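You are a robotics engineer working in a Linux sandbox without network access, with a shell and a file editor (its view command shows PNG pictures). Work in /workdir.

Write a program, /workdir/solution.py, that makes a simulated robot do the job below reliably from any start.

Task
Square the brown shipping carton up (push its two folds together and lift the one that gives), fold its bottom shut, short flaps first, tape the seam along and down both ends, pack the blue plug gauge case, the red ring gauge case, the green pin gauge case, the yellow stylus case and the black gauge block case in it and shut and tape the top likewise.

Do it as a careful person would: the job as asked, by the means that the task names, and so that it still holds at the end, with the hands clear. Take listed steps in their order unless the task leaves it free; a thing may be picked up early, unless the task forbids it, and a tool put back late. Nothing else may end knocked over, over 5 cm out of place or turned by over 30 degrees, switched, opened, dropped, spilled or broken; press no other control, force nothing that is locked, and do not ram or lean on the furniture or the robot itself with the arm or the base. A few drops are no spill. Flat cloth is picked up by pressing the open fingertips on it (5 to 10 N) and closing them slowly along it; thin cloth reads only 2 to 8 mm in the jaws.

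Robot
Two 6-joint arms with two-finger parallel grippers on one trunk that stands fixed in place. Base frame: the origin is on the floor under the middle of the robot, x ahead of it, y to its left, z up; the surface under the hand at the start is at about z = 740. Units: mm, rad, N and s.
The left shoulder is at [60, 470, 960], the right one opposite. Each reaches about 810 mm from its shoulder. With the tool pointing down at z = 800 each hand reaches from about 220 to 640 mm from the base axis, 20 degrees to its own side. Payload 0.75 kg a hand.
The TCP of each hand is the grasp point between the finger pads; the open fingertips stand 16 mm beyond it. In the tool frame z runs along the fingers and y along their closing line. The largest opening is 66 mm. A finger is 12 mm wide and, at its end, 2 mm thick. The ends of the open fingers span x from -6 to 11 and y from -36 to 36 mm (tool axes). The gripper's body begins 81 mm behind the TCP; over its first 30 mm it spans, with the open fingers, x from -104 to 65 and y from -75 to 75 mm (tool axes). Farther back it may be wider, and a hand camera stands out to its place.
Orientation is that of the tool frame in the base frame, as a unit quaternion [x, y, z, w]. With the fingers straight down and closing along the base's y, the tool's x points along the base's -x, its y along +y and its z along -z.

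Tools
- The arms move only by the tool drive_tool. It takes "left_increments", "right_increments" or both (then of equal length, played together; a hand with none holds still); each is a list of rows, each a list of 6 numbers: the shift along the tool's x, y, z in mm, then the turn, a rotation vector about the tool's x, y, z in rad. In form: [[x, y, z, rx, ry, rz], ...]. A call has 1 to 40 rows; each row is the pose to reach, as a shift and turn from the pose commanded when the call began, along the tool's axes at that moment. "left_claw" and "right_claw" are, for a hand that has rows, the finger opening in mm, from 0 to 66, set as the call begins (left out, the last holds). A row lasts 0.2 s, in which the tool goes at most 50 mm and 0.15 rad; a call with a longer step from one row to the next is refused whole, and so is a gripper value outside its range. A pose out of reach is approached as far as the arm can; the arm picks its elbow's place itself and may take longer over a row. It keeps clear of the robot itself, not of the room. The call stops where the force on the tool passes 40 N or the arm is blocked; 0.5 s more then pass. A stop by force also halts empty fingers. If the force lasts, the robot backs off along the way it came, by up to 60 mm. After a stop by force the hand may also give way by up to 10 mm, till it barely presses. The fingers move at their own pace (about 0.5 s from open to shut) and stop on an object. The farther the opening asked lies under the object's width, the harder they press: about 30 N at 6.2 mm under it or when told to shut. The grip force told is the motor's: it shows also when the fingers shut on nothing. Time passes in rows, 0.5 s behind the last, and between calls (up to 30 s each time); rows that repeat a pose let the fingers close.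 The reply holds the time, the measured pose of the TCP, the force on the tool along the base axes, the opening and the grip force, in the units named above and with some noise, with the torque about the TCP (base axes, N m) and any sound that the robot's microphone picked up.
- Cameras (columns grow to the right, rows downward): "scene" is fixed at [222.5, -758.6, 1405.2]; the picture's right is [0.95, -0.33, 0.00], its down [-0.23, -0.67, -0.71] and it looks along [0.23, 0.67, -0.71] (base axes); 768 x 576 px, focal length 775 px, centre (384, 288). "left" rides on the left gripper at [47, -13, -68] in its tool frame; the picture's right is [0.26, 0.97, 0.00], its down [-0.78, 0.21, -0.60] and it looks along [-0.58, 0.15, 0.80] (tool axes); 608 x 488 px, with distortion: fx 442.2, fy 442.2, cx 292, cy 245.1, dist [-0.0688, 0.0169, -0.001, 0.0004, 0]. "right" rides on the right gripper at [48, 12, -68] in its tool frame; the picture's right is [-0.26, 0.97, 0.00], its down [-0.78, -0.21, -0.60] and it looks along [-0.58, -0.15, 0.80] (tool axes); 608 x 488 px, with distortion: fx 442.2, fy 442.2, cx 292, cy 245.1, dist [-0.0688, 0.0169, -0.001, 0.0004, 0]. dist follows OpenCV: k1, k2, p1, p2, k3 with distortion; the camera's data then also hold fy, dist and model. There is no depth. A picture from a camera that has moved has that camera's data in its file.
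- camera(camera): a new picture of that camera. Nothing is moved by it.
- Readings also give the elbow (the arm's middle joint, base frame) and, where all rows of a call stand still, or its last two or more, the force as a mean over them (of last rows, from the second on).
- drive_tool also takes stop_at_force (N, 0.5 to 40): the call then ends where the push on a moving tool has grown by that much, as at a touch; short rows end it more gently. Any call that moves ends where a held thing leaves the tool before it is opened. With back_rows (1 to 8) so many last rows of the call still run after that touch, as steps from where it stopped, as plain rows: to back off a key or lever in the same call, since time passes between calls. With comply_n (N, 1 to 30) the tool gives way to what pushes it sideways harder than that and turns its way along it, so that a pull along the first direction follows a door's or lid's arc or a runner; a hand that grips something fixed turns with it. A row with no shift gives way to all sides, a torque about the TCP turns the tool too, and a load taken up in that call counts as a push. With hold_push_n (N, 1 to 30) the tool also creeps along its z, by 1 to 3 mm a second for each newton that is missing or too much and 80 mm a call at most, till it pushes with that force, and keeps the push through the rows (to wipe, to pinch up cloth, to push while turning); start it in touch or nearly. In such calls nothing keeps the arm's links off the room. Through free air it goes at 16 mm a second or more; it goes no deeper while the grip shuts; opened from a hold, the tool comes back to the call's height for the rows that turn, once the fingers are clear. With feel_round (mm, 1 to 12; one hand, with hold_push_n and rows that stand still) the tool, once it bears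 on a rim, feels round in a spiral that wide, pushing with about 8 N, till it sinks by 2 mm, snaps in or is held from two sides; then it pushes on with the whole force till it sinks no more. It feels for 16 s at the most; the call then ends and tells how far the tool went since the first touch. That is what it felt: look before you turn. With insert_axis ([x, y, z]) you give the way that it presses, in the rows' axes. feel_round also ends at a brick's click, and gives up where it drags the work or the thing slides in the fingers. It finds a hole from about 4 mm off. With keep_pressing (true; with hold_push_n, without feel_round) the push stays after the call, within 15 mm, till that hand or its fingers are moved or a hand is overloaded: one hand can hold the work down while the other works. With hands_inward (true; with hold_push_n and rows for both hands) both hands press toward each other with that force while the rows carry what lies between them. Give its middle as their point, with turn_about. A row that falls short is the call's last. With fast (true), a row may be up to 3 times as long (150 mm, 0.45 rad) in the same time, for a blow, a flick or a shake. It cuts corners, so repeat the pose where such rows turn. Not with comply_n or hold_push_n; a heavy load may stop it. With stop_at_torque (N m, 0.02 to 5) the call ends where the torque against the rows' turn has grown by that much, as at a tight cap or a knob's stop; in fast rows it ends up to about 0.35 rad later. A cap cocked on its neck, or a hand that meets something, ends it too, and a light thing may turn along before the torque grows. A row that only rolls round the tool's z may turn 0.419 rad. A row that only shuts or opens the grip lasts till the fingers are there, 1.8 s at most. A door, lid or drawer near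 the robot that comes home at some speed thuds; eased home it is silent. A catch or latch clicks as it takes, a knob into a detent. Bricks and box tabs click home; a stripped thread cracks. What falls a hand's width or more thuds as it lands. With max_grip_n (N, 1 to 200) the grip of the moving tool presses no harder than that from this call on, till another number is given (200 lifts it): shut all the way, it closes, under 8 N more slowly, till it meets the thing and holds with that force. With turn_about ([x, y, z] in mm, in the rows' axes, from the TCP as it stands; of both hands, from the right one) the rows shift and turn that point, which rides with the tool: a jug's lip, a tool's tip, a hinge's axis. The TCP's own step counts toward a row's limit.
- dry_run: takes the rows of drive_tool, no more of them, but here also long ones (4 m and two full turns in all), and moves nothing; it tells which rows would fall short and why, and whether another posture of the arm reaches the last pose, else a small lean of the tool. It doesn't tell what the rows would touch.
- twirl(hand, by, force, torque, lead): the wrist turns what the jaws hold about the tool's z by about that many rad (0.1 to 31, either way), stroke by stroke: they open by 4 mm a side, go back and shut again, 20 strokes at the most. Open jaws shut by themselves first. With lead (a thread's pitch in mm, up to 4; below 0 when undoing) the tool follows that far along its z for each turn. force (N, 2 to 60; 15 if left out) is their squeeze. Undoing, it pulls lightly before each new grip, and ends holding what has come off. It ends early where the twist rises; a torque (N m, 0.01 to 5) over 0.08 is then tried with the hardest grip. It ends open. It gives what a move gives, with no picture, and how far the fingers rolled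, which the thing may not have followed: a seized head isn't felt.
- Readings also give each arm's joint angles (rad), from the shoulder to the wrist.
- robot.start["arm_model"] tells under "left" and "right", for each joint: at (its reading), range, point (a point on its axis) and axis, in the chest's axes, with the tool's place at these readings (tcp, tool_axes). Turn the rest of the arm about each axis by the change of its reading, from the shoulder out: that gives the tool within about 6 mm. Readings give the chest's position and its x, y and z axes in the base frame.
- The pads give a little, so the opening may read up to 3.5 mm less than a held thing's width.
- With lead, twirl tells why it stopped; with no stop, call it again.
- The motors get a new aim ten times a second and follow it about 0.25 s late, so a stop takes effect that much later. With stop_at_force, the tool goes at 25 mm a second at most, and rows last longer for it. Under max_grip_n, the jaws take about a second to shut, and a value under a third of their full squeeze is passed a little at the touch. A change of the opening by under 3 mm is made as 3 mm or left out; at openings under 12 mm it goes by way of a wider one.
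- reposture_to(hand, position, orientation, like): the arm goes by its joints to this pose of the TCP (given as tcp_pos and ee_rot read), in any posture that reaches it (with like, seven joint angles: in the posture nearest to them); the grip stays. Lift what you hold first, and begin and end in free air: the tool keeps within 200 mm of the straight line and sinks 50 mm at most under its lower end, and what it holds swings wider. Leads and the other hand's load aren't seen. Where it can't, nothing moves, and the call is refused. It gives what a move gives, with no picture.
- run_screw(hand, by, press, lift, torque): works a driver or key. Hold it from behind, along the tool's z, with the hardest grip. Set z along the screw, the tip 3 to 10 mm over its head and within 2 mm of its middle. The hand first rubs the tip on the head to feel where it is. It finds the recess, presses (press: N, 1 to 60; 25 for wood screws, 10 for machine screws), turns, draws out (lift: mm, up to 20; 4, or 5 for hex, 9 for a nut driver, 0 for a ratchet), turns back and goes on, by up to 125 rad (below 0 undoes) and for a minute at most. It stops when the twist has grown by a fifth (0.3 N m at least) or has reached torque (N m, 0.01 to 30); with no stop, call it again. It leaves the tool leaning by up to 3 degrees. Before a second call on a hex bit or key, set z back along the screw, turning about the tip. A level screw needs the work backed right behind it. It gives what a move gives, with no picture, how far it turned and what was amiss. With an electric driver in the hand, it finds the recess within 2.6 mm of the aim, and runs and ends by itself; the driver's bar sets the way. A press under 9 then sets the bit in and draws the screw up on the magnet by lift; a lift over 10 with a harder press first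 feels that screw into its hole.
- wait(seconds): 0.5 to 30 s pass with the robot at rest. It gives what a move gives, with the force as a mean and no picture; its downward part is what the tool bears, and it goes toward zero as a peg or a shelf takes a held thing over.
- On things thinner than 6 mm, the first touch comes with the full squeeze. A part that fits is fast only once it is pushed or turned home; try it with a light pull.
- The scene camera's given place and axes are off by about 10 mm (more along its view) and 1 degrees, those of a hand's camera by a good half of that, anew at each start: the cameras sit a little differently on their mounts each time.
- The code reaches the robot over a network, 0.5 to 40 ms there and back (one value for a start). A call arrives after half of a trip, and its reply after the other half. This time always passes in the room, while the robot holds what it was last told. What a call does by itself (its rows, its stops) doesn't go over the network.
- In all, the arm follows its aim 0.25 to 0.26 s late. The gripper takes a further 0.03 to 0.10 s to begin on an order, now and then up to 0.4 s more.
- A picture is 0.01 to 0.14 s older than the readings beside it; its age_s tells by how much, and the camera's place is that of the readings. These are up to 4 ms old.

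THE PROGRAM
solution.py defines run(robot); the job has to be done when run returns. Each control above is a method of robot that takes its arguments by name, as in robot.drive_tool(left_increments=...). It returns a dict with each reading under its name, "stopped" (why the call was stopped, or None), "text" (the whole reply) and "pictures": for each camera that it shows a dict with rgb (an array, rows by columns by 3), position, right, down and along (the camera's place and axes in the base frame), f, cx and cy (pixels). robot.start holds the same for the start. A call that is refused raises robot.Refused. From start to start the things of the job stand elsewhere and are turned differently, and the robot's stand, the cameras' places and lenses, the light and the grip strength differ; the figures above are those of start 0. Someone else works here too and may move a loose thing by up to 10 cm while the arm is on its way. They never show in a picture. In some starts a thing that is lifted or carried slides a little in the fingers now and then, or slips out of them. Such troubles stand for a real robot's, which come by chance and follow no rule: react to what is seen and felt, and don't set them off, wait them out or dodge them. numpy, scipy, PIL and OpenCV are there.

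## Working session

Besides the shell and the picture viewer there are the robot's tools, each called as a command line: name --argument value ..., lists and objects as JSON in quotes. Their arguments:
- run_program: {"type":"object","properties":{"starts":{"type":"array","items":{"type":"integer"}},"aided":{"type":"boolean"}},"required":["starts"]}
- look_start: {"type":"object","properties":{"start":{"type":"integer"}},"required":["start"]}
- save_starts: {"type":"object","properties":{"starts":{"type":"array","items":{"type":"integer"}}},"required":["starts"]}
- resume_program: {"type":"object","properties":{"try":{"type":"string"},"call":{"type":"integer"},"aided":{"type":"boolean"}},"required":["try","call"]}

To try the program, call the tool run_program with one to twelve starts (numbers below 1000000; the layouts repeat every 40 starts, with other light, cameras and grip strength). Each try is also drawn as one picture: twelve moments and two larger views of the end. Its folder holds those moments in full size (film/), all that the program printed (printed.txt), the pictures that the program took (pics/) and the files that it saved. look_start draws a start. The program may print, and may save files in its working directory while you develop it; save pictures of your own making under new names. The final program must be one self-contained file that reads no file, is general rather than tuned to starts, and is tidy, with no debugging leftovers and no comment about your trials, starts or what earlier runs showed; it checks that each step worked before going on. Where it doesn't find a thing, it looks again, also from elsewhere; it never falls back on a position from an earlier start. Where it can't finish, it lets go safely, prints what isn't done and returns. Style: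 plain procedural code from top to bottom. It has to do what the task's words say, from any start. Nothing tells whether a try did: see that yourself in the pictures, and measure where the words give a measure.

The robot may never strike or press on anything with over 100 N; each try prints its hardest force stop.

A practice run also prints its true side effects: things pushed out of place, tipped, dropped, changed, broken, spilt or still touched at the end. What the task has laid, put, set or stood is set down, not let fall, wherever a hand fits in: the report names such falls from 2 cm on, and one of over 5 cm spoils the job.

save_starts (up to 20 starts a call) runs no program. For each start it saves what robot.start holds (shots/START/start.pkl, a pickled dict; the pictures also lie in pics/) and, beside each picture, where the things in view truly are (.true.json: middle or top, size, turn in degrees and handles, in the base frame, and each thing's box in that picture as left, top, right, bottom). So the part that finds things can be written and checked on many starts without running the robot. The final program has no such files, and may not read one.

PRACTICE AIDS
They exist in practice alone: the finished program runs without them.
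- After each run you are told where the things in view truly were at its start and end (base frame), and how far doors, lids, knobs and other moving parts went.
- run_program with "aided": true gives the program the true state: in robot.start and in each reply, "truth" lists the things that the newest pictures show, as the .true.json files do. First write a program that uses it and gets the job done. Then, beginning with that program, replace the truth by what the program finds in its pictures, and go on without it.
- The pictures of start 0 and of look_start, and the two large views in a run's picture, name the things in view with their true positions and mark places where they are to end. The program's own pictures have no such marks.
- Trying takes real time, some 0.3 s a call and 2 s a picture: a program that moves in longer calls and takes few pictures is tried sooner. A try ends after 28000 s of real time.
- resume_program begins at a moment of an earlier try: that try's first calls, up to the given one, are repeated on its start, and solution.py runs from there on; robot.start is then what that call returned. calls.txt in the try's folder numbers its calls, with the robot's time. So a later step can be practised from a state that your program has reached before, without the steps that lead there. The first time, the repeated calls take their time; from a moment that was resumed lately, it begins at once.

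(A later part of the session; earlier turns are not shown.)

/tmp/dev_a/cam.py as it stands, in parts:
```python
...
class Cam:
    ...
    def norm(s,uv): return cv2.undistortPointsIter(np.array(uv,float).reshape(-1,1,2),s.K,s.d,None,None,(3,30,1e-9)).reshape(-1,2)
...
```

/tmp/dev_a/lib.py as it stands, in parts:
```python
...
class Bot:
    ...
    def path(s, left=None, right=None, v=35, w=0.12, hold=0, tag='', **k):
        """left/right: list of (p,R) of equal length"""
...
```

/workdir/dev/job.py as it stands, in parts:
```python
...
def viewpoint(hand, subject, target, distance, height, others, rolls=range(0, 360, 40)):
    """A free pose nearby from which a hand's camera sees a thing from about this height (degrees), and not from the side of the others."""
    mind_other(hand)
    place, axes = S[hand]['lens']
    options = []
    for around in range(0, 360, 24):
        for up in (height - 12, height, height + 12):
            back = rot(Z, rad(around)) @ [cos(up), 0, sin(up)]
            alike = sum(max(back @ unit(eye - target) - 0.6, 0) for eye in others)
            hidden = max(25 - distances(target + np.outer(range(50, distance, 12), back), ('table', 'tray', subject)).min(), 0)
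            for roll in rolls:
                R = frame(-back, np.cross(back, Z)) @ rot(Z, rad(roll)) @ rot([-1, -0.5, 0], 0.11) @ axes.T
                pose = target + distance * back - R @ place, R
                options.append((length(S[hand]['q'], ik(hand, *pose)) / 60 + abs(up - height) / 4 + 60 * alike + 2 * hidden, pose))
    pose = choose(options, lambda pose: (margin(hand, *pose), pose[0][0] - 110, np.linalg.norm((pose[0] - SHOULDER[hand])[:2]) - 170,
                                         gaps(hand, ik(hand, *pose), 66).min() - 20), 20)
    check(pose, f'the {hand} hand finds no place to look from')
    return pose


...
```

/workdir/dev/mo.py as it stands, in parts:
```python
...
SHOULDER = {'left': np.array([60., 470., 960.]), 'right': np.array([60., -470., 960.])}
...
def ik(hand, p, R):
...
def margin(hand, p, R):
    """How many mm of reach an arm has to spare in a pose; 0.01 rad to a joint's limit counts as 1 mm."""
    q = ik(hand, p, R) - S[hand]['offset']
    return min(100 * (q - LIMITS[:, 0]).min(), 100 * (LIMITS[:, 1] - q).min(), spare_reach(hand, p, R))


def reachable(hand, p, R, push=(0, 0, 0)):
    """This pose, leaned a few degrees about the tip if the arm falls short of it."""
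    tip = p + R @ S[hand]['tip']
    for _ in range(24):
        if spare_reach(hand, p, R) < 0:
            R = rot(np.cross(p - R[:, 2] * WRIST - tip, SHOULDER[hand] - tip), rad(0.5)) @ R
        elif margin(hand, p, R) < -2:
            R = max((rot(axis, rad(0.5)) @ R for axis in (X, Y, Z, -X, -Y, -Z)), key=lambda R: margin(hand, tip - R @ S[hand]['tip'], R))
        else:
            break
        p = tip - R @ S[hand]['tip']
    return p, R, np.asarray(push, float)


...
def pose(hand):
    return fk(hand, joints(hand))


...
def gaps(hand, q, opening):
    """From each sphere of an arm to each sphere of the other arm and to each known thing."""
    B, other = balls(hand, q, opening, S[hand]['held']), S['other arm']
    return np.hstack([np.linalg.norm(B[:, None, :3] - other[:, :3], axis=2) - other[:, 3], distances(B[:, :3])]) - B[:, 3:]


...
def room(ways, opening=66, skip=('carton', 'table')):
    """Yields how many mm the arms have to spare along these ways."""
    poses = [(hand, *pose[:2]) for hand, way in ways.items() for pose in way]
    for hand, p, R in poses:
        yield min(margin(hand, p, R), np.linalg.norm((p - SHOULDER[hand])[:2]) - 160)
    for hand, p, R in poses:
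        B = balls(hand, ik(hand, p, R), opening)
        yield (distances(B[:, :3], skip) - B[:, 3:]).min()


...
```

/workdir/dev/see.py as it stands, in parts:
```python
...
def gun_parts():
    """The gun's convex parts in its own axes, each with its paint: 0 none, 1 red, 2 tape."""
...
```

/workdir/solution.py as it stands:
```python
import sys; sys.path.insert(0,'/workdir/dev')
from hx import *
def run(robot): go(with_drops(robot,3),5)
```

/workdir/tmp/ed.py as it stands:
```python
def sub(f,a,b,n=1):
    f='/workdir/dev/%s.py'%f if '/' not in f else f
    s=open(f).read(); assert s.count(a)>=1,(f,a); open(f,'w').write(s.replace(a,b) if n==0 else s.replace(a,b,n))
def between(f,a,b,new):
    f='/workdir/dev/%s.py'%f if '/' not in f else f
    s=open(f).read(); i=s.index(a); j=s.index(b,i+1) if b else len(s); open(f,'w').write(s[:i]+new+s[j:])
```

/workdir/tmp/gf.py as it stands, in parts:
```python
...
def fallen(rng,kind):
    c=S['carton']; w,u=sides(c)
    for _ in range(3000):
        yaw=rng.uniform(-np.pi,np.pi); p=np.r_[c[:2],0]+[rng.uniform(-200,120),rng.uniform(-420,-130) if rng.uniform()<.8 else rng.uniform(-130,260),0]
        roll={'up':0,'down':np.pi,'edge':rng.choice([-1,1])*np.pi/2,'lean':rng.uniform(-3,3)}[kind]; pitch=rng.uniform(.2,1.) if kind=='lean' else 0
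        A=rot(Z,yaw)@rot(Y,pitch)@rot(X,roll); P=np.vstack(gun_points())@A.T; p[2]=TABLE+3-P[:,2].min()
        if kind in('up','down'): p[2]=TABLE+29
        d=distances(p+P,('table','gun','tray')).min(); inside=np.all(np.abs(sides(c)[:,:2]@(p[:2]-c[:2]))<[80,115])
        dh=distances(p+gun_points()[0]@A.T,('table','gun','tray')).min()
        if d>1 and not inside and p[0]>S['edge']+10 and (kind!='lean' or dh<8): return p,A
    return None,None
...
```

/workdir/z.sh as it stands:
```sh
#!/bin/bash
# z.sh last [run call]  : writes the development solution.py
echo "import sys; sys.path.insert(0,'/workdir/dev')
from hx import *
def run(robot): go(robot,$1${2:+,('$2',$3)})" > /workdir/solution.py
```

```bash
cd /workdir/tmp; cat > e81.py <<'E'
from ed import *
sub('mo',"""        yield min(margin(hand, p, R), np.linalg.norm((p - SHOULDER[hand])[:2]) - 160)
""","""        yield freedom(hand, p, R)
""")
sub('mo','''def reachable(hand''','''def freedom(hand, p, R):
    """Like margin, but the tool also has to keep away from its own shoulder."""
    return min(margin(hand, p, R), np.linalg.norm((p - SHOULDER[hand])[:2]) - 170)


def reachable(hand''')
sub('job',"""(margin(hand, *pose), pose[0][0] - 110, np.linalg.norm((pose[0] - SHOULDER[hand])[:2]) - 170,
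                                         gaps(hand, ik(hand, *pose), 66).min() - 20), 20)""","""(freedom(hand, *pose), pose[0][0] - 110, gaps(hand, ik(hand, *pose), 66).min() - 20), 20)""")
E
python3 e81.py; cat mock.py | head -70; sed -i 's/np.vstack(gun_points())/gun_parts()[0]/; s/gun_points()\[0\]/gun_parts()[0][90:122]/' gf.py; python3 - <<'E'
import sys; sys.path.insert(0,'/workdir/dev')
from job import *
print(gun_parts()[1])
E
```

```text
"""kinematic dry run of the whole job over the saved layouts"""
from world import *
import mo,job,see,inspect,time,traceback
from job import *
LOG=[]
def stack(): return [f.function for f in inspect.stack(0)]
class Mock:
    start={}
    class Refused(Exception): pass
    def __init__(s): s.t=0
    def rep(s):
        o={}
        for h in HANDS:
            p,R=goal(h); o[h+'_tcp_pos']=p; o[h+'_ee_rot']=Rotation.from_matrix(R).as_quat(); o[h+'_joint angles']=[0]*7
        return dict(o,stopped=None,heard='snap' if any(f.function=='listen' and f.frame.f_locals['speed']==15 for f in inspect.stack(0)) else 'rip '*9,time_s=s.t)
    def drive_tool(s,**k):
        o=s.rep(); s.t+=0.5+0.2*max(len(k.get(h+'_increments',[])) for h in HANDS)
        for h in HANDS:
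            if h+'_claw' in k:
                w=k[h+'_claw']
                if w==0:
                    fs=stack()
                    if 'travel' not in fs: w=22 if 'grip_gun' in fs else (30 if [f.frame.f_locals for f in inspect.stack(0) if f.function=='fetch_gun'][0]['grip'][0]>45 else 22) if 'fetch_gun' in fs and 'slide' not in fs else 45 if 'take_case' in fs else 3
                    if w==45 and 'take_case' in fs: L=[f.frame.f_locals for f in inspect.stack(0) if f.function=='take_case'][0]; w=L['size'][1-round(L['grip'][0]/90)%2]
                o[h+'_gripper_width']=w
        return o
    def wait(s,seconds): s.t+=seconds; return s.rep()
    def reposture_to(s,**k): return s.rep()
def run(s,seed=0,verbose=False,noise=1):
    x=world(s,seed); rb=S['robot']=Mock(); rng=np.random.default_rng(seed+s); LOG.clear()
    S.update({'gun home':S['gun place'].copy(),'dbg':(0,0),'guesses':[],'gun seen':True}); note_carton(x)
    for h,sg in zip(HANDS,(1,-1)):
        S[h].update(q=np.array(SURVEY[h][-1]),slip=np.zeros(6),trim=np.zeros(6),push=np.zeros(3),offset=rng.normal(size=6)*0.012*noise,
           lens=(np.array([47.4,-12.5*sg,-67.7]),np.array([[.256*sg,-.776,-.577],[.967,.205*sg,.153*sg],[0,-.597,.803]])))
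        S[h]['sent']=command(h,S[h]['q'],np.zeros(3))
    mo.joints=lambda h:S[h]['q']
    S['now'].update(rb.rep())
    def snap(h): p,R=pose(h); return dict(eye=p+R@S[h]['lens'][0],axes=R@S[h]['lens'][1],hand=h)
    job.snap=snap
    job.overview=lambda *a:np.ones(2)
    def fit(views,colour,shape,guess,spread,*a,**k):
        if shape is held_shape: return np.array([26+rng.uniform(-4,5)*noise,253,0,0,0]),1.
        if shape is carton_shape:
            fs=stack(); d=0 if 'lay_out' in fs else noise*np.r_[rng.normal(size=2)*3,rng.normal()*0.03,np.zeros(5)]
            return guess+d,1.-0.3*(not np.allclose(guess,S['guesses'][0][1]))
        return guess,1.
    job.fit=fit; job.on_seam=lambda v,x:x; job.tape_tint=lambda v,x,o:1.
    job.find=lambda views,colour,shape,*a: S['gun place'] if shape is gun_shape else S['cases'][colour]
    f=lambda v: '['+' '.join('%d'%round(a) for a in v)+']' if isinstance(v,(np.ndarray,tuple)) else '%.0f'%v if isinstance(v,float) else str(v)
    job.dbg=lambda *a: LOG.append('az%d el%d m%d'%(np.degrees(np.arctan2(a[3][1],a[3][0])),np.degrees(np.arcsin(a[3][2]/380)),margin('right',*beside(114)[:2]))) if a and a[0]=='held' else LOG.append(' '.join(map(f,a))) if a and a[0] in('stand at','plan','aside','nudge','held','gun room','fetch') else None
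    job.dbg_carton=job.dbg_gun=lambda *a:None; job.truly=lambda *a:''; job.true_gun=lambda:''; job.ints=f
    t0=time.time(); res='ok'
    for i,(step,*a) in enumerate(job.STEPS[1:],1):
        t1=rb.t
        try: step(*a)
        except Trouble as e:
            res=f'FAIL {i} {step.__name__}{a} {e} '+str([f'{f.name}:{f.lineno}' for f in traceback.extract_tb(e.__traceback__)[1:] if f.filename.endswith('job.py') and f.name!='check']); break
        if verbose: print(i,step.__name__,round(rb.t-t1),round(time.time()-t0))
    return f'{s} {res} T{rb.t:.0f} cpu{time.time()-t0:.0f}'
if __name__=='__main__':
    for s in sys.argv[1:]:
        print(run(int(s),verbose=len(sys.argv)==2),'|','; '.join(LOG),flush=True)
[30 45 60 76 80 92]
```

```bash
cd /workdir/tmp; sed -i 's/gun_parts()\[0\]\[90:122\]/gun_parts()[0][60:76]/' gf.py; nproc; (python3 mock.py $(seq 0 19) > mock.log 2>&1 &); timeout 560 python3 mock.py $(seq 20 39) > mock2.log 2>&1; sleep 5; cut -c1-60 mock.log mock2.log | grep -c " ok "; grep -v " ok " mock.log mock2.log | cut -c1-300
```

```text
2
38
```

```bash
cd /workdir/tmp; sleep 20; wc -l mock.log mock2.log; grep -v " ok " mock.log mock2.log | cut -c1-300; cd ..; ./z.sh 17; cat solution.py
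```

```text
   19 mock.log
   20 mock2.log
   39 total
import sys; sys.path.insert(0,'/workdir/dev')
from hx import *
def run(robot): go(robot,17)
```

run_program --starts '[856,859,863,864,866,868,871,872]' --aided true

```text
start 856: the program ran to its end; ended at 1363 s after 490 calls; force stops 0; side effects: none; picture: runs/074_start856/film.png
truly, at the start (base frame, mm): blue plug gauge case middle [546.0, 150.0, 758.0], turned -91.0 degrees; brown shipping carton inside top [454.0, -144.0, 823.0], turned -108.0 degrees; red ring gauge case middle [565.0, 64.0, 759.0], turned -91.0 degrees; green pin gauge case middle [403.0, 66.0, 760.0], turned -91.0 degrees; yellow stylus case middle [419.0, 152.0, 757.0], turned -91.0 degrees; black gauge block case middle [483.0, 65.0, 758.0], turned -91.0 degrees; brown shipping carton back wall middle [446.0, -310.0, 751.0], turned to 178.0 degrees (shut 90.0, open 0.0); brown shipping carton back bottom flap middle [360.0, -281.0, 751.0], turned to 0.0 degrees (shut 90.0, open 0.0); brown shipping carton right wall middle [435.0, -343.0, 745.0], turned to 2.0 degrees (shut 90.0, open 0.0); brown shipping carton right bottom flap middle [352.0, -316.0, 745.0], turned to -0.0 degrees (shut 90.0, open 0.0); brown shipping carton back top flap middle [533.0, -338.0, 751.0], turned to 0.0 degrees (shut 90.0, open 0.0); brown shipping carton front bottom flap middle [410.0, -129.0, 742.0], turned to 0.0 degrees (shut 90.0, open 0.0); brown shipping carton left wall middle [508.0, -125.0, 748.0], turned to 2.0 degrees (shut 90.0, open 0.0); brown shipping carton right top flap middle [518.0, -370.0, 745.0], turned to -0.0 degrees (shut 90.0, open 0.0); brown shipping carton left bottom flap middle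 [425.0, -97.0, 748.0], turned to 0.0 degrees (shut 90.0, open 0.0); brown shipping carton front top flap middle [583.0, -187.0, 742.0], turned to 0.0 degrees (shut 90.0, open 0.0)
truly, at the end (base frame, mm): brown shipping carton middle [467.0, -168.0, 792.0], turned -90.0 degrees; yellow polishing cloth middle [450.0, -783.0, 758.0], its own corners [[395.0, -785.0, 741.0], [450.0, -865.0, 741.0], [501.0, -862.0, 745.0], [429.0, -655.0, 741.0]], 28% lying open; red tape gun middle [558.0, -560.0, 769.0], turned -2.0 degrees; brown shipping carton right wall middle [384.0, -285.0, 792.0], turned to 89.2 degrees (shut 90.0, open 0.0); brown shipping carton right top flap middle [384.0, -245.0, 834.0], turned to 97.4 degrees (shut 90.0, open 0.0)
truly, parts that move: brown shipping carton back wall turns from 90 (shut) to 0 (open) degrees: 178 at the start, 45 to 178 on the way, 90.8 at the end; brown shipping carton back bottom flap turns from 90 (shut) to 0 (open) degrees: 0 at the start, -12.7 to 90.7 on the way, 90 at the end; brown shipping carton right wall turns from 90 (shut) to 0 (open) degrees: 2 at the start, 2 to 135 on the way, 89.2 at the end; brown shipping carton right bottom flap turns from 90 (shut) to 0 (open) degrees: -0 at the start, -0 to 160 on the way, 89.7 at the end; brown shipping carton back top flap turns from 90 (shut) to 0 (open) degrees: 0 at the start, -31.3 to 90.7 on the way, 90.6 at the end; brown shipping carton front bottom flap turns from 90 (shut) to 0 (open) degrees: 0 at the start, 0 to 90.8 on the way, 90 at the end; brown shipping carton left wall turns from 90 (shut) to 0 (open) degrees: 2 at the start, 2 to 135 on the way, 89.2 at the end; brown shipping carton right top flap turns from 90 (shut) to 0 (open) degrees: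 -0 at the start, -0.1 to 157.1 on the way, 97.4 at the end

start 859: the program ran to its end; ended at 1376 s after 521 calls; force stops 0; side effects: none; picture: runs/074_start859/film.png
truly, at the start (base frame, mm): brown shipping carton middle [416.0, -144.0, 742.0], turned -75.0 degrees; blue plug gauge case middle [474.0, 209.0, 758.0], turned -82.0 degrees; brown shipping carton inside top [373.0, -155.0, 823.0], turned -75.0 degrees; red ring gauge case middle [506.0, 127.0, 759.0], turned -82.0 degrees; green pin gauge case middle [346.0, 104.0, 760.0], turned -82.0 degrees; yellow stylus case middle [348.0, 191.0, 757.0], turned -82.0 degrees; black gauge block case middle [425.0, 115.0, 758.0], turned -82.0 degrees; grey outgoing tray middle [419.0, 155.0, 748.0], turned -82.0 degrees; brown shipping carton left bottom flap middle [323.0, -132.0, 748.0], turned to 0.0 degrees (shut 90.0, open 0.0); brown shipping carton front bottom flap middle [328.0, -167.0, 742.0], turned to 0.0 degrees (shut 90.0, open 0.0); brown shipping carton left wall middle [407.0, -110.0, 748.0], turned to 2.0 degrees (shut 90.0, open 0.0); brown shipping carton back bottom flap middle [369.0, -322.0, 751.0], turned to 0.0 degrees (shut 90.0, open 0.0); brown shipping carton left top flap middle [492.0, -88.0, 748.0], turned to 0.0 degrees (shut 90.0, open 0.0); brown shipping carton back wall middle [457.0, -299.0, 751.0], turned to 178.0 degrees (shut 90.0, open 0.0); brown shipping carton front top flap middle [505.0, -121.0, 742.0], turned to 0.0 degrees (shut 90.0, open 0.0); brown shipping carton right bottom flap middle [381.0, -355.0, 745.0], turned to -0.0 degrees (shut 90.0, open 0.0)
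truly, at the end (base frame, mm): brown shipping carton middle [464.0, -160.0, 792.0], turned -89.0 degrees; yellow polishing cloth middle [400.0, -733.0, 759.0], its own corners [[345.0, -735.0, 741.0], [400.0, -815.0, 741.0], [451.0, -812.0, 745.0], [389.0, -594.0, 741.0]], 27% lying open; red tape gun middle [522.0, -495.0, 769.0], turned -8.0 degrees; grey outgoing tray middle [419.0, 155.0, 748.0], turned -82.0 degrees; brown shipping carton right wall middle [385.0, -281.0, 792.0], turned to 88.6 degrees (shut 90.0, open 0.0)
truly, parts that move: brown shipping carton left bottom flap turns from 90 (shut) to 0 (open) degrees: 0 at the start, 0 to 154.6 on the way, 89.7 at the end; brown shipping carton front bottom flap turns from 90 (shut) to 0 (open) degrees: 0 at the start, 0 to 90.6 on the way, 90 at the end; brown shipping carton left wall turns from 90 (shut) to 0 (open) degrees: 2 at the start, 2 to 135 on the way, 88.6 at the end; brown shipping carton back bottom flap turns from 90 (shut) to 0 (open) degrees: 0 at the start, -12.8 to 90.6 on the way, 90 at the end; brown shipping carton left top flap turns from 90 (shut) to 0 (open) degrees: 0 at the start, -0.3 to 159.5 on the way, 97.6 at the end; brown shipping carton back wall turns from 90 (shut) to 0 (open) degrees: 178 at the start, 45 to 178 on the way, 91.4 at the end; brown shipping carton front top flap turns from 90 (shut) to 0 (open) degrees: 0 at the start, -33.6 to 90.6 on the way, 90.3 at the end; brown shipping carton right bottom flap turns from 90 (shut) to 0 (open) degrees: -0 at the start, -0 to 159.4 on the way, 89.7 at the end
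Trouble while trying to put the tape gun back: there is no room for the tape gun in its place

start 863: the program ran to its end; ended at 1356 s after 498 calls; force stops 0; side effects: none; picture: runs/074_start863/film.png
truly, at the start (base frame, mm): brown shipping carton middle [447.0, -195.0, 742.0], turned -93.0 degrees; blue plug gauge case middle [577.0, 68.0, 758.0], turned -174.0 degrees; brown shipping carton inside top [403.0, -193.0, 823.0], turned -93.0 degrees; red ring gauge case middle [493.0, 39.0, 759.0], turned -174.0 degrees; green pin gauge case middle [477.0, 201.0, 760.0], turned -174.0 degrees; yellow stylus case middle [564.0, 194.0, 757.0], turned -174.0 degrees; black gauge block case middle [485.0, 121.0, 758.0], turned -174.0 degrees; brown shipping carton left bottom flap middle [362.0, -155.0, 748.0], turned to 0.0 degrees (shut 90.0, open 0.0); brown shipping carton front bottom flap middle [356.0, -190.0, 742.0], turned to 0.0 degrees (shut 90.0, open 0.0); brown shipping carton left wall middle [449.0, -160.0, 748.0], turned to 2.0 degrees (shut 90.0, open 0.0); brown shipping carton back bottom flap middle [347.0, -350.0, 751.0], turned to 0.0 degrees (shut 90.0, open 0.0); brown shipping carton left top flap middle [536.0, -165.0, 748.0], turned to 0.0 degrees (shut 90.0, open 0.0); brown shipping carton back wall middle [439.0, -355.0, 751.0], turned to 178.0 degrees (shut 90.0, open 0.0); brown shipping carton right bottom flap middle [349.0, -385.0, 745.0], turned to -0.0 degrees (shut 90.0, open 0.0); brown shipping carton front top flap middle [538.0, -200.0, 742.0], turned to 0.0 degrees (shut 90.0, open 0.0); grey outgoing tray middle [525.0, 125.0, 748.0], turned -174.0 degrees
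truly, at the end (base frame, mm): brown shipping carton middle [462.0, -156.0, 792.0], turned -88.0 degrees; red tape gun middle [468.0, -531.0, 769.0], turned -11.0 degrees; yellow polishing cloth middle [450.0, -783.0, 759.0], its own corners [[395.0, -785.0, 741.0], [450.0, -865.0, 741.0], [501.0, -862.0, 745.0], [439.0, -644.0, 741.0]], 27% lying open; brown shipping carton right wall middle [385.0, -279.0, 792.0], turned to 88.4 degrees (shut 90.0, open 0.0)
truly, parts that move: brown shipping carton left bottom flap turns from 90 (shut) to 0 (open) degrees: 0 at the start, 0 to 149.6 on the way, 89.7 at the end; brown shipping carton front bottom flap turns from 90 (shut) to 0 (open) degrees: 0 at the start, 0 to 90.4 on the way, 90 at the end; brown shipping carton left wall turns from 90 (shut) to 0 (open) degrees: 2 at the start, 2 to 135 on the way, 88.4 at the end; brown shipping carton back bottom flap turns from 90 (shut) to 0 (open) degrees: 0 at the start, -12.4 to 90.6 on the way, 90 at the end; brown shipping carton left top flap turns from 90 (shut) to 0 (open) degrees: 0 at the start, 0 to 155.3 on the way, 94.7 at the end; brown shipping carton back wall turns from 90 (shut) to 0 (open) degrees: 178 at the start, 45 to 178 on the way, 91.6 at the end; brown shipping carton right bottom flap turns from 90 (shut) to 0 (open) degrees: -0 at the start, -0 to 159.7 on the way, 89.7 at the end; brown shipping carton front top flap turns from 90 (shut) to 0 (open) degrees: 0 at the start, -32.8 to 90.5 on the way, 90.2 at the end
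Trouble while trying to pack the green case: the green case has been moved

start 864: the program ran to its end; ended at 1295 s after 480 calls; force stops 0; side effects: none; picture: runs/074_start864/film.png
truly, at the start (base frame, mm): brown shipping carton middle [404.0, -80.0, 742.0], turned -97.0 degrees; blue plug gauge case middle [431.0, 216.0, 758.0], turned -88.0 degrees; brown shipping carton inside top [360.0, -74.0, 823.0], turned -97.0 degrees; red ring gauge case middle [453.0, 131.0, 759.0], turned -88.0 degrees; green pin gauge case middle [291.0, 126.0, 760.0], turned -88.0 degrees; yellow stylus case middle [304.0, 213.0, 757.0], turned -88.0 degrees; black gauge block case middle [371.0, 129.0, 758.0], turned -88.0 degrees; grey outgoing tray middle [370.0, 169.0, 748.0], turned -88.0 degrees; brown shipping carton left bottom flap middle [322.0, -34.0, 748.0], turned to 0.0 degrees (shut 90.0, open 0.0); brown shipping carton left wall middle [408.0, -45.0, 748.0], turned to 2.0 degrees (shut 90.0, open 0.0); brown shipping carton front bottom flap middle [313.0, -68.0, 742.0], turned to 0.0 degrees (shut 90.0, open 0.0); brown shipping carton left top flap middle [495.0, -56.0, 748.0], turned to 0.0 degrees (shut 90.0, open 0.0); brown shipping carton back bottom flap middle [293.0, -227.0, 751.0], turned to 0.0 degrees (shut 90.0, open 0.0); brown shipping carton back wall middle [383.0, -239.0, 751.0], turned to 178.0 degrees (shut 90.0, open 0.0); brown shipping carton front top flap middle [494.0, -92.0, 742.0], turned to 0.0 degrees (shut 90.0, open 0.0); brown shipping carton back top flap middle [474.0, -250.0, 751.0], turned to 0.0 degrees (shut 90.0, open 0.0)
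truly, at the end (base frame, mm): brown shipping carton middle [460.0, -171.0, 792.0], turned -88.0 degrees; yellow polishing cloth middle [350.0, -733.0, 759.0], its own corners [[295.0, -735.0, 741.0], [350.0, -815.0, 741.0], [401.0, -812.0, 745.0], [339.0, -594.0, 741.0]], 27% lying open; red tape gun middle [367.0, -422.0, 769.0], turned -3.0 degrees; grey outgoing tray middle [370.0, 169.0, 748.0], turned -88.0 degrees; brown shipping carton right wall middle [383.0, -293.0, 792.0], turned to 89.0 degrees (shut 90.0, open 0.0); brown shipping carton right top flap middle [381.0, -253.0, 834.0], turned to 97.7 degrees (shut 90.0, open 0.0)
truly, parts that move: brown shipping carton left bottom flap turns from 90 (shut) to 0 (open) degrees: 0 at the start, 0 to 152.3 on the way, 89.7 at the end; brown shipping carton left wall turns from 90 (shut) to 0 (open) degrees: 2 at the start, 2 to 135 on the way, 89 at the end; brown shipping carton front bottom flap turns from 90 (shut) to 0 (open) degrees: 0 at the start, 0 to 90.6 on the way, 90 at the end; brown shipping carton left top flap turns from 90 (shut) to 0 (open) degrees: 0 at the start, 0 to 149.7 on the way, 94.5 at the end; brown shipping carton back bottom flap turns from 90 (shut) to 0 (open) degrees: 0 at the start, -13.3 to 90.6 on the way, 90 at the end; brown shipping carton back wall turns from 90 (shut) to 0 (open) degrees: 178 at the start, 45 to 178 on the way, 91 at the end; brown shipping carton front top flap turns from 90 (shut) to 0 (open) degrees: 0 at the start, -33.8 to 90.5 on the way, 90.3 at the end; brown shipping carton back top flap turns from 90 (shut) to 0 (open) degrees: 0 at the start, -29.2 to 90.7 on the way, 90.6 at the end

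start 866: the program ran to its end; ended at 1229 s after 443 calls; force stops 0; side effects: none; picture: runs/074_start866/film.png
truly, at the start (base frame, mm): brown shipping carton middle [339.0, -165.0, 742.0], turned -76.0 degrees; blue plug gauge case middle [442.0, 172.0, 758.0], turned -84.0 degrees; brown shipping carton inside top [296.0, -176.0, 823.0], turned -76.0 degrees; red ring gauge case middle [471.0, 89.0, 759.0], turned -84.0 degrees; green pin gauge case middle [310.0, 71.0, 760.0], turned -84.0 degrees; yellow stylus case middle [316.0, 158.0, 757.0], turned -84.0 degrees; black gauge block case middle [390.0, 80.0, 758.0], turned -84.0 degrees; grey outgoing tray middle [385.0, 119.0, 748.0], turned -84.0 degrees; brown shipping carton left wall middle [330.0, -131.0, 748.0], turned to 2.0 degrees (shut 90.0, open 0.0); brown shipping carton left bottom flap middle [246.0, -153.0, 748.0], turned to 0.0 degrees (shut 90.0, open 0.0); brown shipping carton front bottom flap middle [251.0, -188.0, 742.0], turned to 0.0 degrees (shut 90.0, open 0.0); brown shipping carton left top flap middle [415.0, -110.0, 748.0], turned to 0.0 degrees (shut 90.0, open 0.0); brown shipping carton front top flap middle [428.0, -143.0, 742.0], turned to 0.0 degrees (shut 90.0, open 0.0); brown shipping carton back wall middle [379.0, -320.0, 751.0], turned to 178.0 degrees (shut 90.0, open 0.0); brown shipping carton back bottom flap middle [290.0, -343.0, 751.0], turned to 0.0 degrees (shut 90.0, open 0.0); brown shipping carton back top flap middle [467.0, -298.0, 751.0], turned to 0.0 degrees (shut 90.0, open 0.0)
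truly, at the end (base frame, mm): brown shipping carton middle [476.0, -170.0, 792.0], turned -91.0 degrees; red tape gun middle [414.0, -551.0, 769.0], turned 5.0 degrees; yellow polishing cloth middle [350.0, -783.0, 759.0], its own corners [[295.0, -785.0, 741.0], [350.0, -865.0, 741.0], [401.0, -862.0, 745.0], [339.0, -645.0, 741.0]], 27% lying open; grey outgoing tray middle [385.0, 119.0, 748.0], turned -84.0 degrees; brown shipping carton right wall middle [391.0, -287.0, 792.0], turned to 88.2 degrees (shut 90.0, open 0.0); brown shipping carton right top flap middle [391.0, -247.0, 834.0], turned to 97.3 degrees (shut 90.0, open 0.0)
truly, parts that move: brown shipping carton left wall turns from 90 (shut) to 0 (open) degrees: 2 at the start, 2 to 135 on the way, 88.2 at the end; brown shipping carton left bottom flap turns from 90 (shut) to 0 (open) degrees: 0 at the start, 0 to 152.4 on the way, 89.7 at the end; brown shipping carton front bottom flap turns from 90 (shut) to 0 (open) degrees: 0 at the start, 0 to 90.5 on the way, 90 at the end; brown shipping carton left top flap turns from 90 (shut) to 0 (open) degrees: 0 at the start, 0 to 153.8 on the way, 94 at the end; brown shipping carton front top flap turns from 90 (shut) to 0 (open) degrees: 0 at the start, -33.4 to 90.4 on the way, 90.2 at the end; brown shipping carton back wall turns from 90 (shut) to 0 (open) degrees: 178 at the start, 45 to 178 on the way, 91.8 at the end; brown shipping carton back bottom flap turns from 90 (shut) to 0 (open) degrees: 0 at the start, -12.7 to 90.6 on the way, 90 at the end; brown shipping carton back top flap turns from 90 (shut) to 0 (open) degrees: 0 at the start, -27.8 to 90.6 on the way, 90.5 at the end

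start 868: the program ran to its end; ended at 1665 s after 678 calls; force stops 0; side effects: none; picture: runs/074_start868/film.png
truly, at the start (base frame, mm): brown shipping carton middle [460.0, -100.0, 742.0], turned -90.0 degrees; blue plug gauge case middle [542.0, 206.0, 758.0], turned -90.0 degrees; brown shipping carton inside top [415.0, -100.0, 823.0], turned -90.0 degrees; red ring gauge case middle [562.0, 120.0, 759.0], turned -90.0 degrees; green pin gauge case middle [400.0, 120.0, 760.0], turned -90.0 degrees; yellow stylus case middle [415.0, 206.0, 757.0], turned -90.0 degrees; black gauge block case middle [480.0, 120.0, 758.0], turned -90.0 degrees; brown shipping carton back bottom flap middle [369.0, -260.0, 751.0], turned to 0.0 degrees (shut 90.0, open 0.0); brown shipping carton back wall middle [460.0, -260.0, 751.0], turned to 178.0 degrees (shut 90.0, open 0.0); brown shipping carton front bottom flap middle [369.0, -100.0, 742.0], turned to 0.0 degrees (shut 90.0, open 0.0); brown shipping carton right bottom flap middle [373.0, -295.0, 745.0], turned to -0.0 degrees (shut 90.0, open 0.0); brown shipping carton left bottom flap middle [373.0, -65.0, 748.0], turned to 0.0 degrees (shut 90.0, open 0.0); grey outgoing tray middle [480.0, 160.0, 748.0], turned -90.0 degrees; brown shipping carton right wall middle [460.0, -295.0, 745.0], turned to 2.0 degrees (shut 90.0, open 0.0); brown shipping carton left wall middle [460.0, -65.0, 748.0], turned to 2.0 degrees (shut 90.0, open 0.0); brown shipping carton back top flap middle [551.0, -260.0, 751.0], turned to 0.0 degrees (shut 90.0, open 0.0)
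truly, at the end (base frame, mm): brown shipping carton middle [466.0, -161.0, 792.0], turned -90.0 degrees; brown shipping carton right top flap middle [383.0, -240.0, 833.0], turned to 98.3 degrees (shut 90.0, open 0.0); brown shipping carton left top flap middle [385.0, -87.0, 836.0], turned to 94.7 degrees (shut 90.0, open 0.0); brown shipping carton right wall middle [384.0, -281.0, 792.0], turned to 88.5 degrees (shut 90.0, open 0.0); brown shipping carton left wall middle [383.0, -47.0, 792.0], turned to 88.5 degrees (shut 90.0, open 0.0); brown shipping carton back top flap middle [343.0, -166.0, 843.0], turned to 90.6 degrees (shut 90.0, open 0.0); brown shipping carton front top flap middle [425.0, -162.0, 843.0], turned to 90.2 degrees (shut 90.0, open 0.0); grey outgoing tray middle [480.0, 160.0, 748.0], turned -90.0 degrees; brown shipping carton back wall middle [302.0, -166.0, 792.0], turned to 91.5 degrees (shut 90.0, open 0.0); yellow polishing cloth middle [450.0, -733.0, 759.0], its own corners [[395.0, -735.0, 741.0], [450.0, -815.0, 741.0], [501.0, -812.0, 745.0], [439.0, -594.0, 741.0]], 27% lying open
truly, parts that move: brown shipping carton back bottom flap turns from 90 (shut) to 0 (open) degrees: 0 at the start, -12.7 to 90.6 on the way, 90 at the end; brown shipping carton back wall turns from 90 (shut) to 0 (open) degrees: 178 at the start, 45 to 178 on the way, 91.5 at the end; brown shipping carton front bottom flap turns from 90 (shut) to 0 (open) degrees: 0 at the start, 0 to 90.5 on the way, 90 at the end; brown shipping carton right bottom flap turns from 90 (shut) to 0 (open) degrees: -0 at the start, -0 to 160.3 on the way, 89.7 at the end; brown shipping carton left bottom flap turns from 90 (shut) to 0 (open) degrees: 0 at the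 start, 0 to 148.3 on the way, 89.7 at the end; brown shipping carton right wall turns from 90 (shut) to 0 (open) degrees: 2 at the start, 2 to 135 on the way, 88.5 at the end; brown shipping carton left wall turns from 90 (shut) to 0 (open) degrees: 2 at the start, 2 to 135 on the way, 88.5 at the end; brown shipping carton back top flap turns from 90 (shut) to 0 (open) degrees: 0 at the start, -28 to 90.6 on the way, 90.6 at the end
Trouble while trying to tape the seam: stopped in row 18 (right hand): the held thing left the tool; the commanded pose is now the measured one
Trouble while trying to tape the seam: no hand has room to draw it aside
Trouble while trying to tape the seam: no hand has room to draw it aside
Trouble while trying to tape the seam: no hand has room to draw it aside
Trouble while trying to tape the seam: no hand has room to draw it aside
Trouble while trying to tape the seam: no hand has room to draw it aside
Trouble while trying to tape the seam: no hand has room to draw it aside

start 871: the program ran to its end; ended at 1392 s after 516 calls; force stops 0; side effects: none; picture: runs/074_start871/film.png
truly, at the start (base frame, mm): brown shipping carton middle [423.0, -91.0, 742.0], turned -92.0 degrees; blue plug gauge case middle [301.0, 114.0, 758.0], turned 85.0 degrees; brown shipping carton inside top [379.0, -89.0, 823.0], turned -92.0 degrees; red ring gauge case middle [289.0, 201.0, 759.0], turned 85.0 degrees; green pin gauge case middle [451.0, 186.0, 760.0], turned 85.0 degrees; yellow stylus case middle [427.0, 102.0, 757.0], turned 85.0 degrees; black gauge block case middle [371.0, 193.0, 758.0], turned 85.0 degrees; brown shipping carton left bottom flap middle [338.0, -52.0, 748.0], turned to 0.0 degrees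 (shut 90.0, open 0.0); brown shipping carton front bottom flap middle [332.0, -87.0, 742.0], turned to 0.0 degrees (shut 90.0, open 0.0); grey outgoing tray middle [367.0, 154.0, 748.0], turned 85.0 degrees; brown shipping carton left wall middle [425.0, -56.0, 748.0], turned to 2.0 degrees (shut 90.0, open 0.0); brown shipping carton back bottom flap middle [326.0, -247.0, 751.0], turned to 0.0 degrees (shut 90.0, open 0.0); brown shipping carton back wall middle [417.0, -251.0, 751.0], turned to 178.0 degrees (shut 90.0, open 0.0); brown shipping carton right bottom flap middle [328.0, -282.0, 745.0], turned to -0.0 degrees (shut 90.0, open 0.0); brown shipping carton left top flap middle [512.0, -60.0, 748.0], turned to 0.0 degrees (shut 90.0, open 0.0); brown shipping carton front top flap middle [515.0, -95.0, 742.0], turned to 0.0 degrees (shut 90.0, open 0.0)
truly, at the end (base frame, mm): brown shipping carton middle [467.0, -164.0, 792.0], turned -89.0 degrees; yellow polishing cloth middle [401.0, -733.0, 759.0], its own corners [[345.0, -735.0, 741.0], [400.0, -815.0, 741.0], [451.0, -812.0, 745.0], [390.0, -594.0, 741.0]], 27% lying open; red tape gun middle [430.0, -463.0, 769.0], turned 12.0 degrees; grey outgoing tray middle [367.0, 154.0, 748.0], turned 85.0 degrees; brown shipping carton right wall middle [386.0, -284.0, 792.0], turned to 88.2 degrees (shut 90.0, open 0.0); brown shipping carton right top flap middle [384.0, -243.0, 835.0], turned to 96.1 degrees (shut 90.0, open 0.0)
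truly, parts that move: brown shipping carton left bottom flap turns from 90 (shut) to 0 (open) degrees: 0 at the start, 0 to 151.5 on the way, 89.7 at the end; brown shipping carton front bottom flap turns from 90 (shut) to 0 (open) degrees: 0 at the start, 0 to 90.4 on the way, 90 at the end; brown shipping carton left wall turns from 90 (shut) to 0 (open) degrees: 2 at the start, 2 to 135 on the way, 88.2 at the end; brown shipping carton back bottom flap turns from 90 (shut) to 0 (open) degrees: 0 at the start, -13.4 to 90.6 on the way, 90 at the end; brown shipping carton back wall turns from 90 (shut) to 0 (open) degrees: 178 at the start, 45 to 178 on the way, 91.8 at the end; brown shipping carton right bottom flap turns from 90 (shut) to 0 (open) degrees: -0 at the start, -0.1 to 161.4 on the way, 89.7 at the end; brown shipping carton left top flap turns from 90 (shut) to 0 (open) degrees: 0 at the start, 0 to 154.2 on the way, 94 at the end; brown shipping carton front top flap turns from 90 (shut) to 0 (open) degrees: 0 at the start, -34.4 to 90.4 on the way, 90.2 at the end
Trouble while trying to pack the yellow case: the yellow case is not in the carton

start 872: the program ran to its end; ended at 1467 s after 544 calls; force stops 0; side effects: none; picture: runs/074_start872/film.png
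truly, at the start (base frame, mm): blue plug gauge case middle [440.0, 161.0, 758.0], turned -94.0 degrees; brown shipping carton inside top [292.0, -168.0, 823.0], turned -87.0 degrees; red ring gauge case middle [454.0, 74.0, 759.0], turned -94.0 degrees; green pin gauge case middle [292.0, 85.0, 760.0], turned -94.0 degrees; yellow stylus case middle [313.0, 170.0, 757.0], turned -94.0 degrees; black gauge block case middle [372.0, 79.0, 758.0], turned -94.0 degrees; grey outgoing tray middle [375.0, 119.0, 748.0], turned -94.0 degrees; brown shipping carton left wall middle [335.0, -130.0, 748.0], turned to 2.0 degrees (shut 90.0, open 0.0); brown shipping carton back wall middle [347.0, -325.0, 751.0], turned to 178.0 degrees (shut 90.0, open 0.0); brown shipping carton front top flap middle [428.0, -160.0, 742.0], turned to 0.0 degrees (shut 90.0, open 0.0); brown shipping carton left top flap middle [422.0, -125.0, 748.0], turned to 0.0 degrees (shut 90.0, open 0.0); brown shipping carton back top flap middle [438.0, -319.0, 751.0], turned to 0.0 degrees (shut 90.0, open 0.0); brown shipping carton left bottom flap middle [247.0, -136.0, 748.0], turned to 0.0 degrees (shut 90.0, open 0.0); brown shipping carton front bottom flap middle [246.0, -171.0, 742.0], turned to 0.0 degrees (shut 90.0, open 0.0); brown shipping carton back bottom flap middle [255.0, -330.0, 751.0], turned to 0.0 degrees (shut 90.0, open 0.0); brown shipping carton right wall middle [349.0, -360.0, 745.0], turned to 2.0 degrees (shut 90.0, open 0.0)
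truly, at the end (base frame, mm): brown shipping carton middle [481.0, -170.0, 792.0], turned -93.0 degrees; red tape gun middle [374.0, -565.0, 769.0], turned 0.0 degrees; yellow polishing cloth middle [351.0, -783.0, 758.0], its own corners [[295.0, -785.0, 741.0], [349.0, -865.0, 741.0], [400.0, -863.0, 744.0], [336.0, -651.0, 741.0]], 28% lying open; grey outgoing tray middle [375.0, 119.0, 748.0], turned -94.0 degrees; brown shipping carton right wall middle [393.0, -286.0, 792.0], turned to 87.6 degrees (shut 90.0, open 0.0)
truly, parts that move: brown shipping carton left wall turns from 90 (shut) to 0 (open) degrees: 2 at the start, 2 to 135 on the way, 87.6 at the end; brown shipping carton back wall turns from 90 (shut) to 0 (open) degrees: 178 at the start, 45 to 178 on the way, 92.4 at the end; brown shipping carton front top flap turns from 90 (shut) to 0 (open) degrees: 0 at the start, -32.7 to 90.4 on the way, 90 at the end; brown shipping carton left top flap turns from 90 (shut) to 0 (open) degrees: 0 at the start, 0 to 150.9 on the way, 92.2 at the end; brown shipping carton back top flap turns from 90 (shut) to 0 (open) degrees: 0 at the start, -26.8 to 90.5 on the way, 90.4 at the end; brown shipping carton left bottom flap turns from 90 (shut) to 0 (open) degrees: 0 at the start, 0 to 155.4 on the way, 89.7 at the end; brown shipping carton front bottom flap turns from 90 (shut) to 0 (open) degrees: 0 at the start, 0 to 90.4 on the way, 90 at the end; brown shipping carton back bottom flap turns from 90 (shut) to 0 (open) degrees: 0 at the start, -12.6 to 90.5 on the way, 90 at the end
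Trouble while trying to fold the flaps in: the short flaps do not stay down
Trouble while trying to tape the seam: the tape does not stick all along
```

```bash
cd /workdir; ls runs | tail -9; for d in runs/074*; do echo "--- $d"; grep -E "!!|GAVE|=== end|heard|tint|edge" $d/trace.txt | cut -c1-200; done | head -120
```

```text
073_start812
074_start856
074_start859
074_start863
074_start864
074_start866
074_start868
074_start871
074_start872
--- runs/074_start856
   . 47 edge 273.0 flat [473 -235 0] [94 79]
   . 159 heard rip, rip, riprip | rip, rip | snap
   . 180 heard rip, rip, rip, rip, riprip, rip, rip, rip, rip, riprip | rip, rip | snap
   . 194 tint 19.682798
   . 196 tint 20.816322
   . 434 heard rip, rip, riprip | rip, rip | snap
   . 455 heard rip, rip, riprip, rip, rip, rip, rip, riprip | rip, rip | snap, rip, snap, rip, snap, rip, snap
   . 473 tint 18.76013
   . 475 tint 19.707098
=== end call 490 t=1363 real 1698
--- runs/074_start859
   . 47 edge 222.0 flat [436 -226 0] [97 80]
   . 173 heard rip, rip, riprip | rip, rip | snap
   . 194 heard rip, rip, rip, riprip, rip, rip, rip, riprip | rip | snap
   . 208 tint 19.829597
   . 210 tint 20.421228
   . 445 heard rip, rip, riprip | rip, rip | snap
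   . 466 heard rip, rip, rip, rip, riprip, rip, rip, rip, rip, riprip | rip, rip | snap, rip, snap, rip, snap, rip, snap, rip
   . 484 tint 18.974619
   . 486 tint 18.824938
  !!  Trouble('there is no room for the tape gun in its place') ['gun_back:231', 'check:29']
=== end call 521 t=1376 real 1765
--- runs/074_start863
   . 47 edge 276.0 flat [446 -275 0] [85 83]
   . 144 heard rip, rip, riprip | rip, rip | snap
   . 165 heard rip, rip, rip, rip, riprip, rip, rip, rip, rip, riprip | rip | snap
   . 179 tint 17.78414
   . 181 tint 21.695534
  !!  Trouble('the green case has been moved') ['pack:761', 'relay:715', 'take_case:689', 'check:29']
   . 441 heard rip, rip, riprip | rip | snap, rip, snap, rip, snap, rip, snap, rip
   . 462 heard rip, rip, rip, riprip, rip, rip, rip, rip, riprip | rip, rip | snap, rip, snap
   . 480 tint 18.655832
   . 482 tint 20.515898
=== end call 498 t=1356 real 1763
--- runs/074_start864
   . 47 edge 183.0 flat [396 -162 0] [90 78]
   . 163 heard rip, rip, riprip | rip, rip | snap
   . 184 heard rip, rip, rip, rip, riprip, rip, rip, rip, riprip | rip, rip | snap
   . 198 tint 17.597113
   . 200 tint 23.204657
   . 424 heard rip, rip, riprip | rip | snap
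   . 449 heard rip, rip, rip, rip, rip, riprip, rip, rip, rip, rip, riprip | rip | snap, rip, snap
   . 463 tint 18.144808
   . 465 tint 21.28035
=== end call 480 t=1295 real 1643
--- runs/074_start866
   . 47 edge 183.0 flat [356 -244 0] [97 90]
   . 152 heard rip, rip, riprip | rip, rip | snap
   . 173 heard rip, rip, rip, rip, riprip, rip, rip, rip, rip, riprip | rip, rip | snap
   . 187 tint 19.91165
   . 189 tint 20.049036
   . 391 heard rip, rip, riprip | rip, rip | snap, rip, snap, rip, snap, rip, snap
   . 412 heard rip, rip, rip, riprip, rip, rip, rip, rip, rip, riprip | rip, rip | snap, rip, snap, rip, snap, rip, snap
   . 426 tint 17.568657
   . 428 tint 19.7128
=== end call 443 t=1228 real 1560
--- runs/074_start868
   . 47 edge 276.0 flat [462 -186 0] [96 84]
   . 163 heard rip, rip, riprip | rip, rip | snap
   . 184 heard rip, rip, rip, rip, riprip, rip, rip, rip, rip, riprip | rip, rip | snap
   . 198 tint 19.03505
   . 200 tint 19.142841
   . 442 heard rip, rip, riprip | rip, rip | snap
   . 463 heard rip, rip, rip, riprip, rip, rip, rip, rip, riprip | rip, rip | snap, rip, snap, rip, snap, rip, snap
  !!  Trouble('stopped in row 18 (right hand): the held thing left the tool; the commanded pose is now the measured one') ['tape_up:516', 'lay_gun:457', 'move:228', 'play:199']
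  !!  Trouble('no hand has room to draw it aside') ['tape_up:517', 'locate_gun:104', 'fetch_gun:485', 'nudge:737', 'check:29']
  !!  Trouble('no hand has room to draw it aside') ['tape_up:517', 'locate_gun:104', 'fetch_gun:485', 'nudge:737', 'check:29']
  !!  Trouble('no hand has room to draw it aside') ['tape_up:517', 'locate_gun:104', 'fetch_gun:485', 'nudge:737', 'check:29']
  !!  Trouble('no hand has room to draw it aside') ['tape_up:517', 'locate_gun:104', 'fetch_gun:485', 'nudge:737', 'check:29']
  !!  Trouble('no hand has room to draw it aside') ['tape_up:517', 'locate_gun:104', 'fetch_gun:485', 'nudge:737', 'check:29']
  !!  Trouble('no hand has room to draw it aside') ['tape_up:517', 'locate_gun:104', 'fetch_gun:485', 'nudge:737', 'check:29']
GAVE UP
--- runs/074_start871
   . 47 edge 225.0 flat [422 -176 0] [92 72]
   . 162 heard rip, rip, riprip | rip, rip | snap
   . 187 heard rip, rip, rip, rip, riprip, rip, rip, rip, rip, riprip | rip, rip | snap
   . 201 tint 18.645838
   . 203 tint 19.616098
  !!  Trouble('the yellow case is not in the carton') ['pack:774', 'check:29']
   . 464 heard rip, rip, riprip | rip, rip | snap, rip, snap
   . 485 heard rip, rip, rip, riprip, rip, rip, rip, riprip | rip, rip | snap, rip, snap, rip, snap, rip, snap
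   . 499 tint 18.110952
   . 501 tint 19.472792
=== end call 516 t=1392 real 1710
--- runs/074_start872
   . 47 edge 174.0 flat [337 -243 0] [96 69]
  !!  Trouble('the short flaps do not stay down') ['fold:373', 'fold_short:351', 'check:29']
   . 187 heard rip, rip, riprip | rip, rip | snap
   . 208 heard rip, rip, rip, riprip, rip, rip, rip, rip, riprip | rip | snap
   . 222 tint 20.39716
   . 224 tint 19.532585
   . 439 heard rip, rip, riprip | rip, snap, rip | snap
   . 460 heard rip, snap, rip, rip, rip, riprip, rip, rip, rip, rip, riprip | rip, snap, rip | snap
  !!  Trouble('the tape does not stick all along') ['tape_up:514', 'strip:449', 'check:29']
   . 512 heard rip, rip, rip, rip, riprip, rip, rip, rip, rip, riprip | rip, snap, rip | snap
   . 526 tint 16.961605
   . 528 tint 20.845165
=== end call 544 t=1467 real 1940
```

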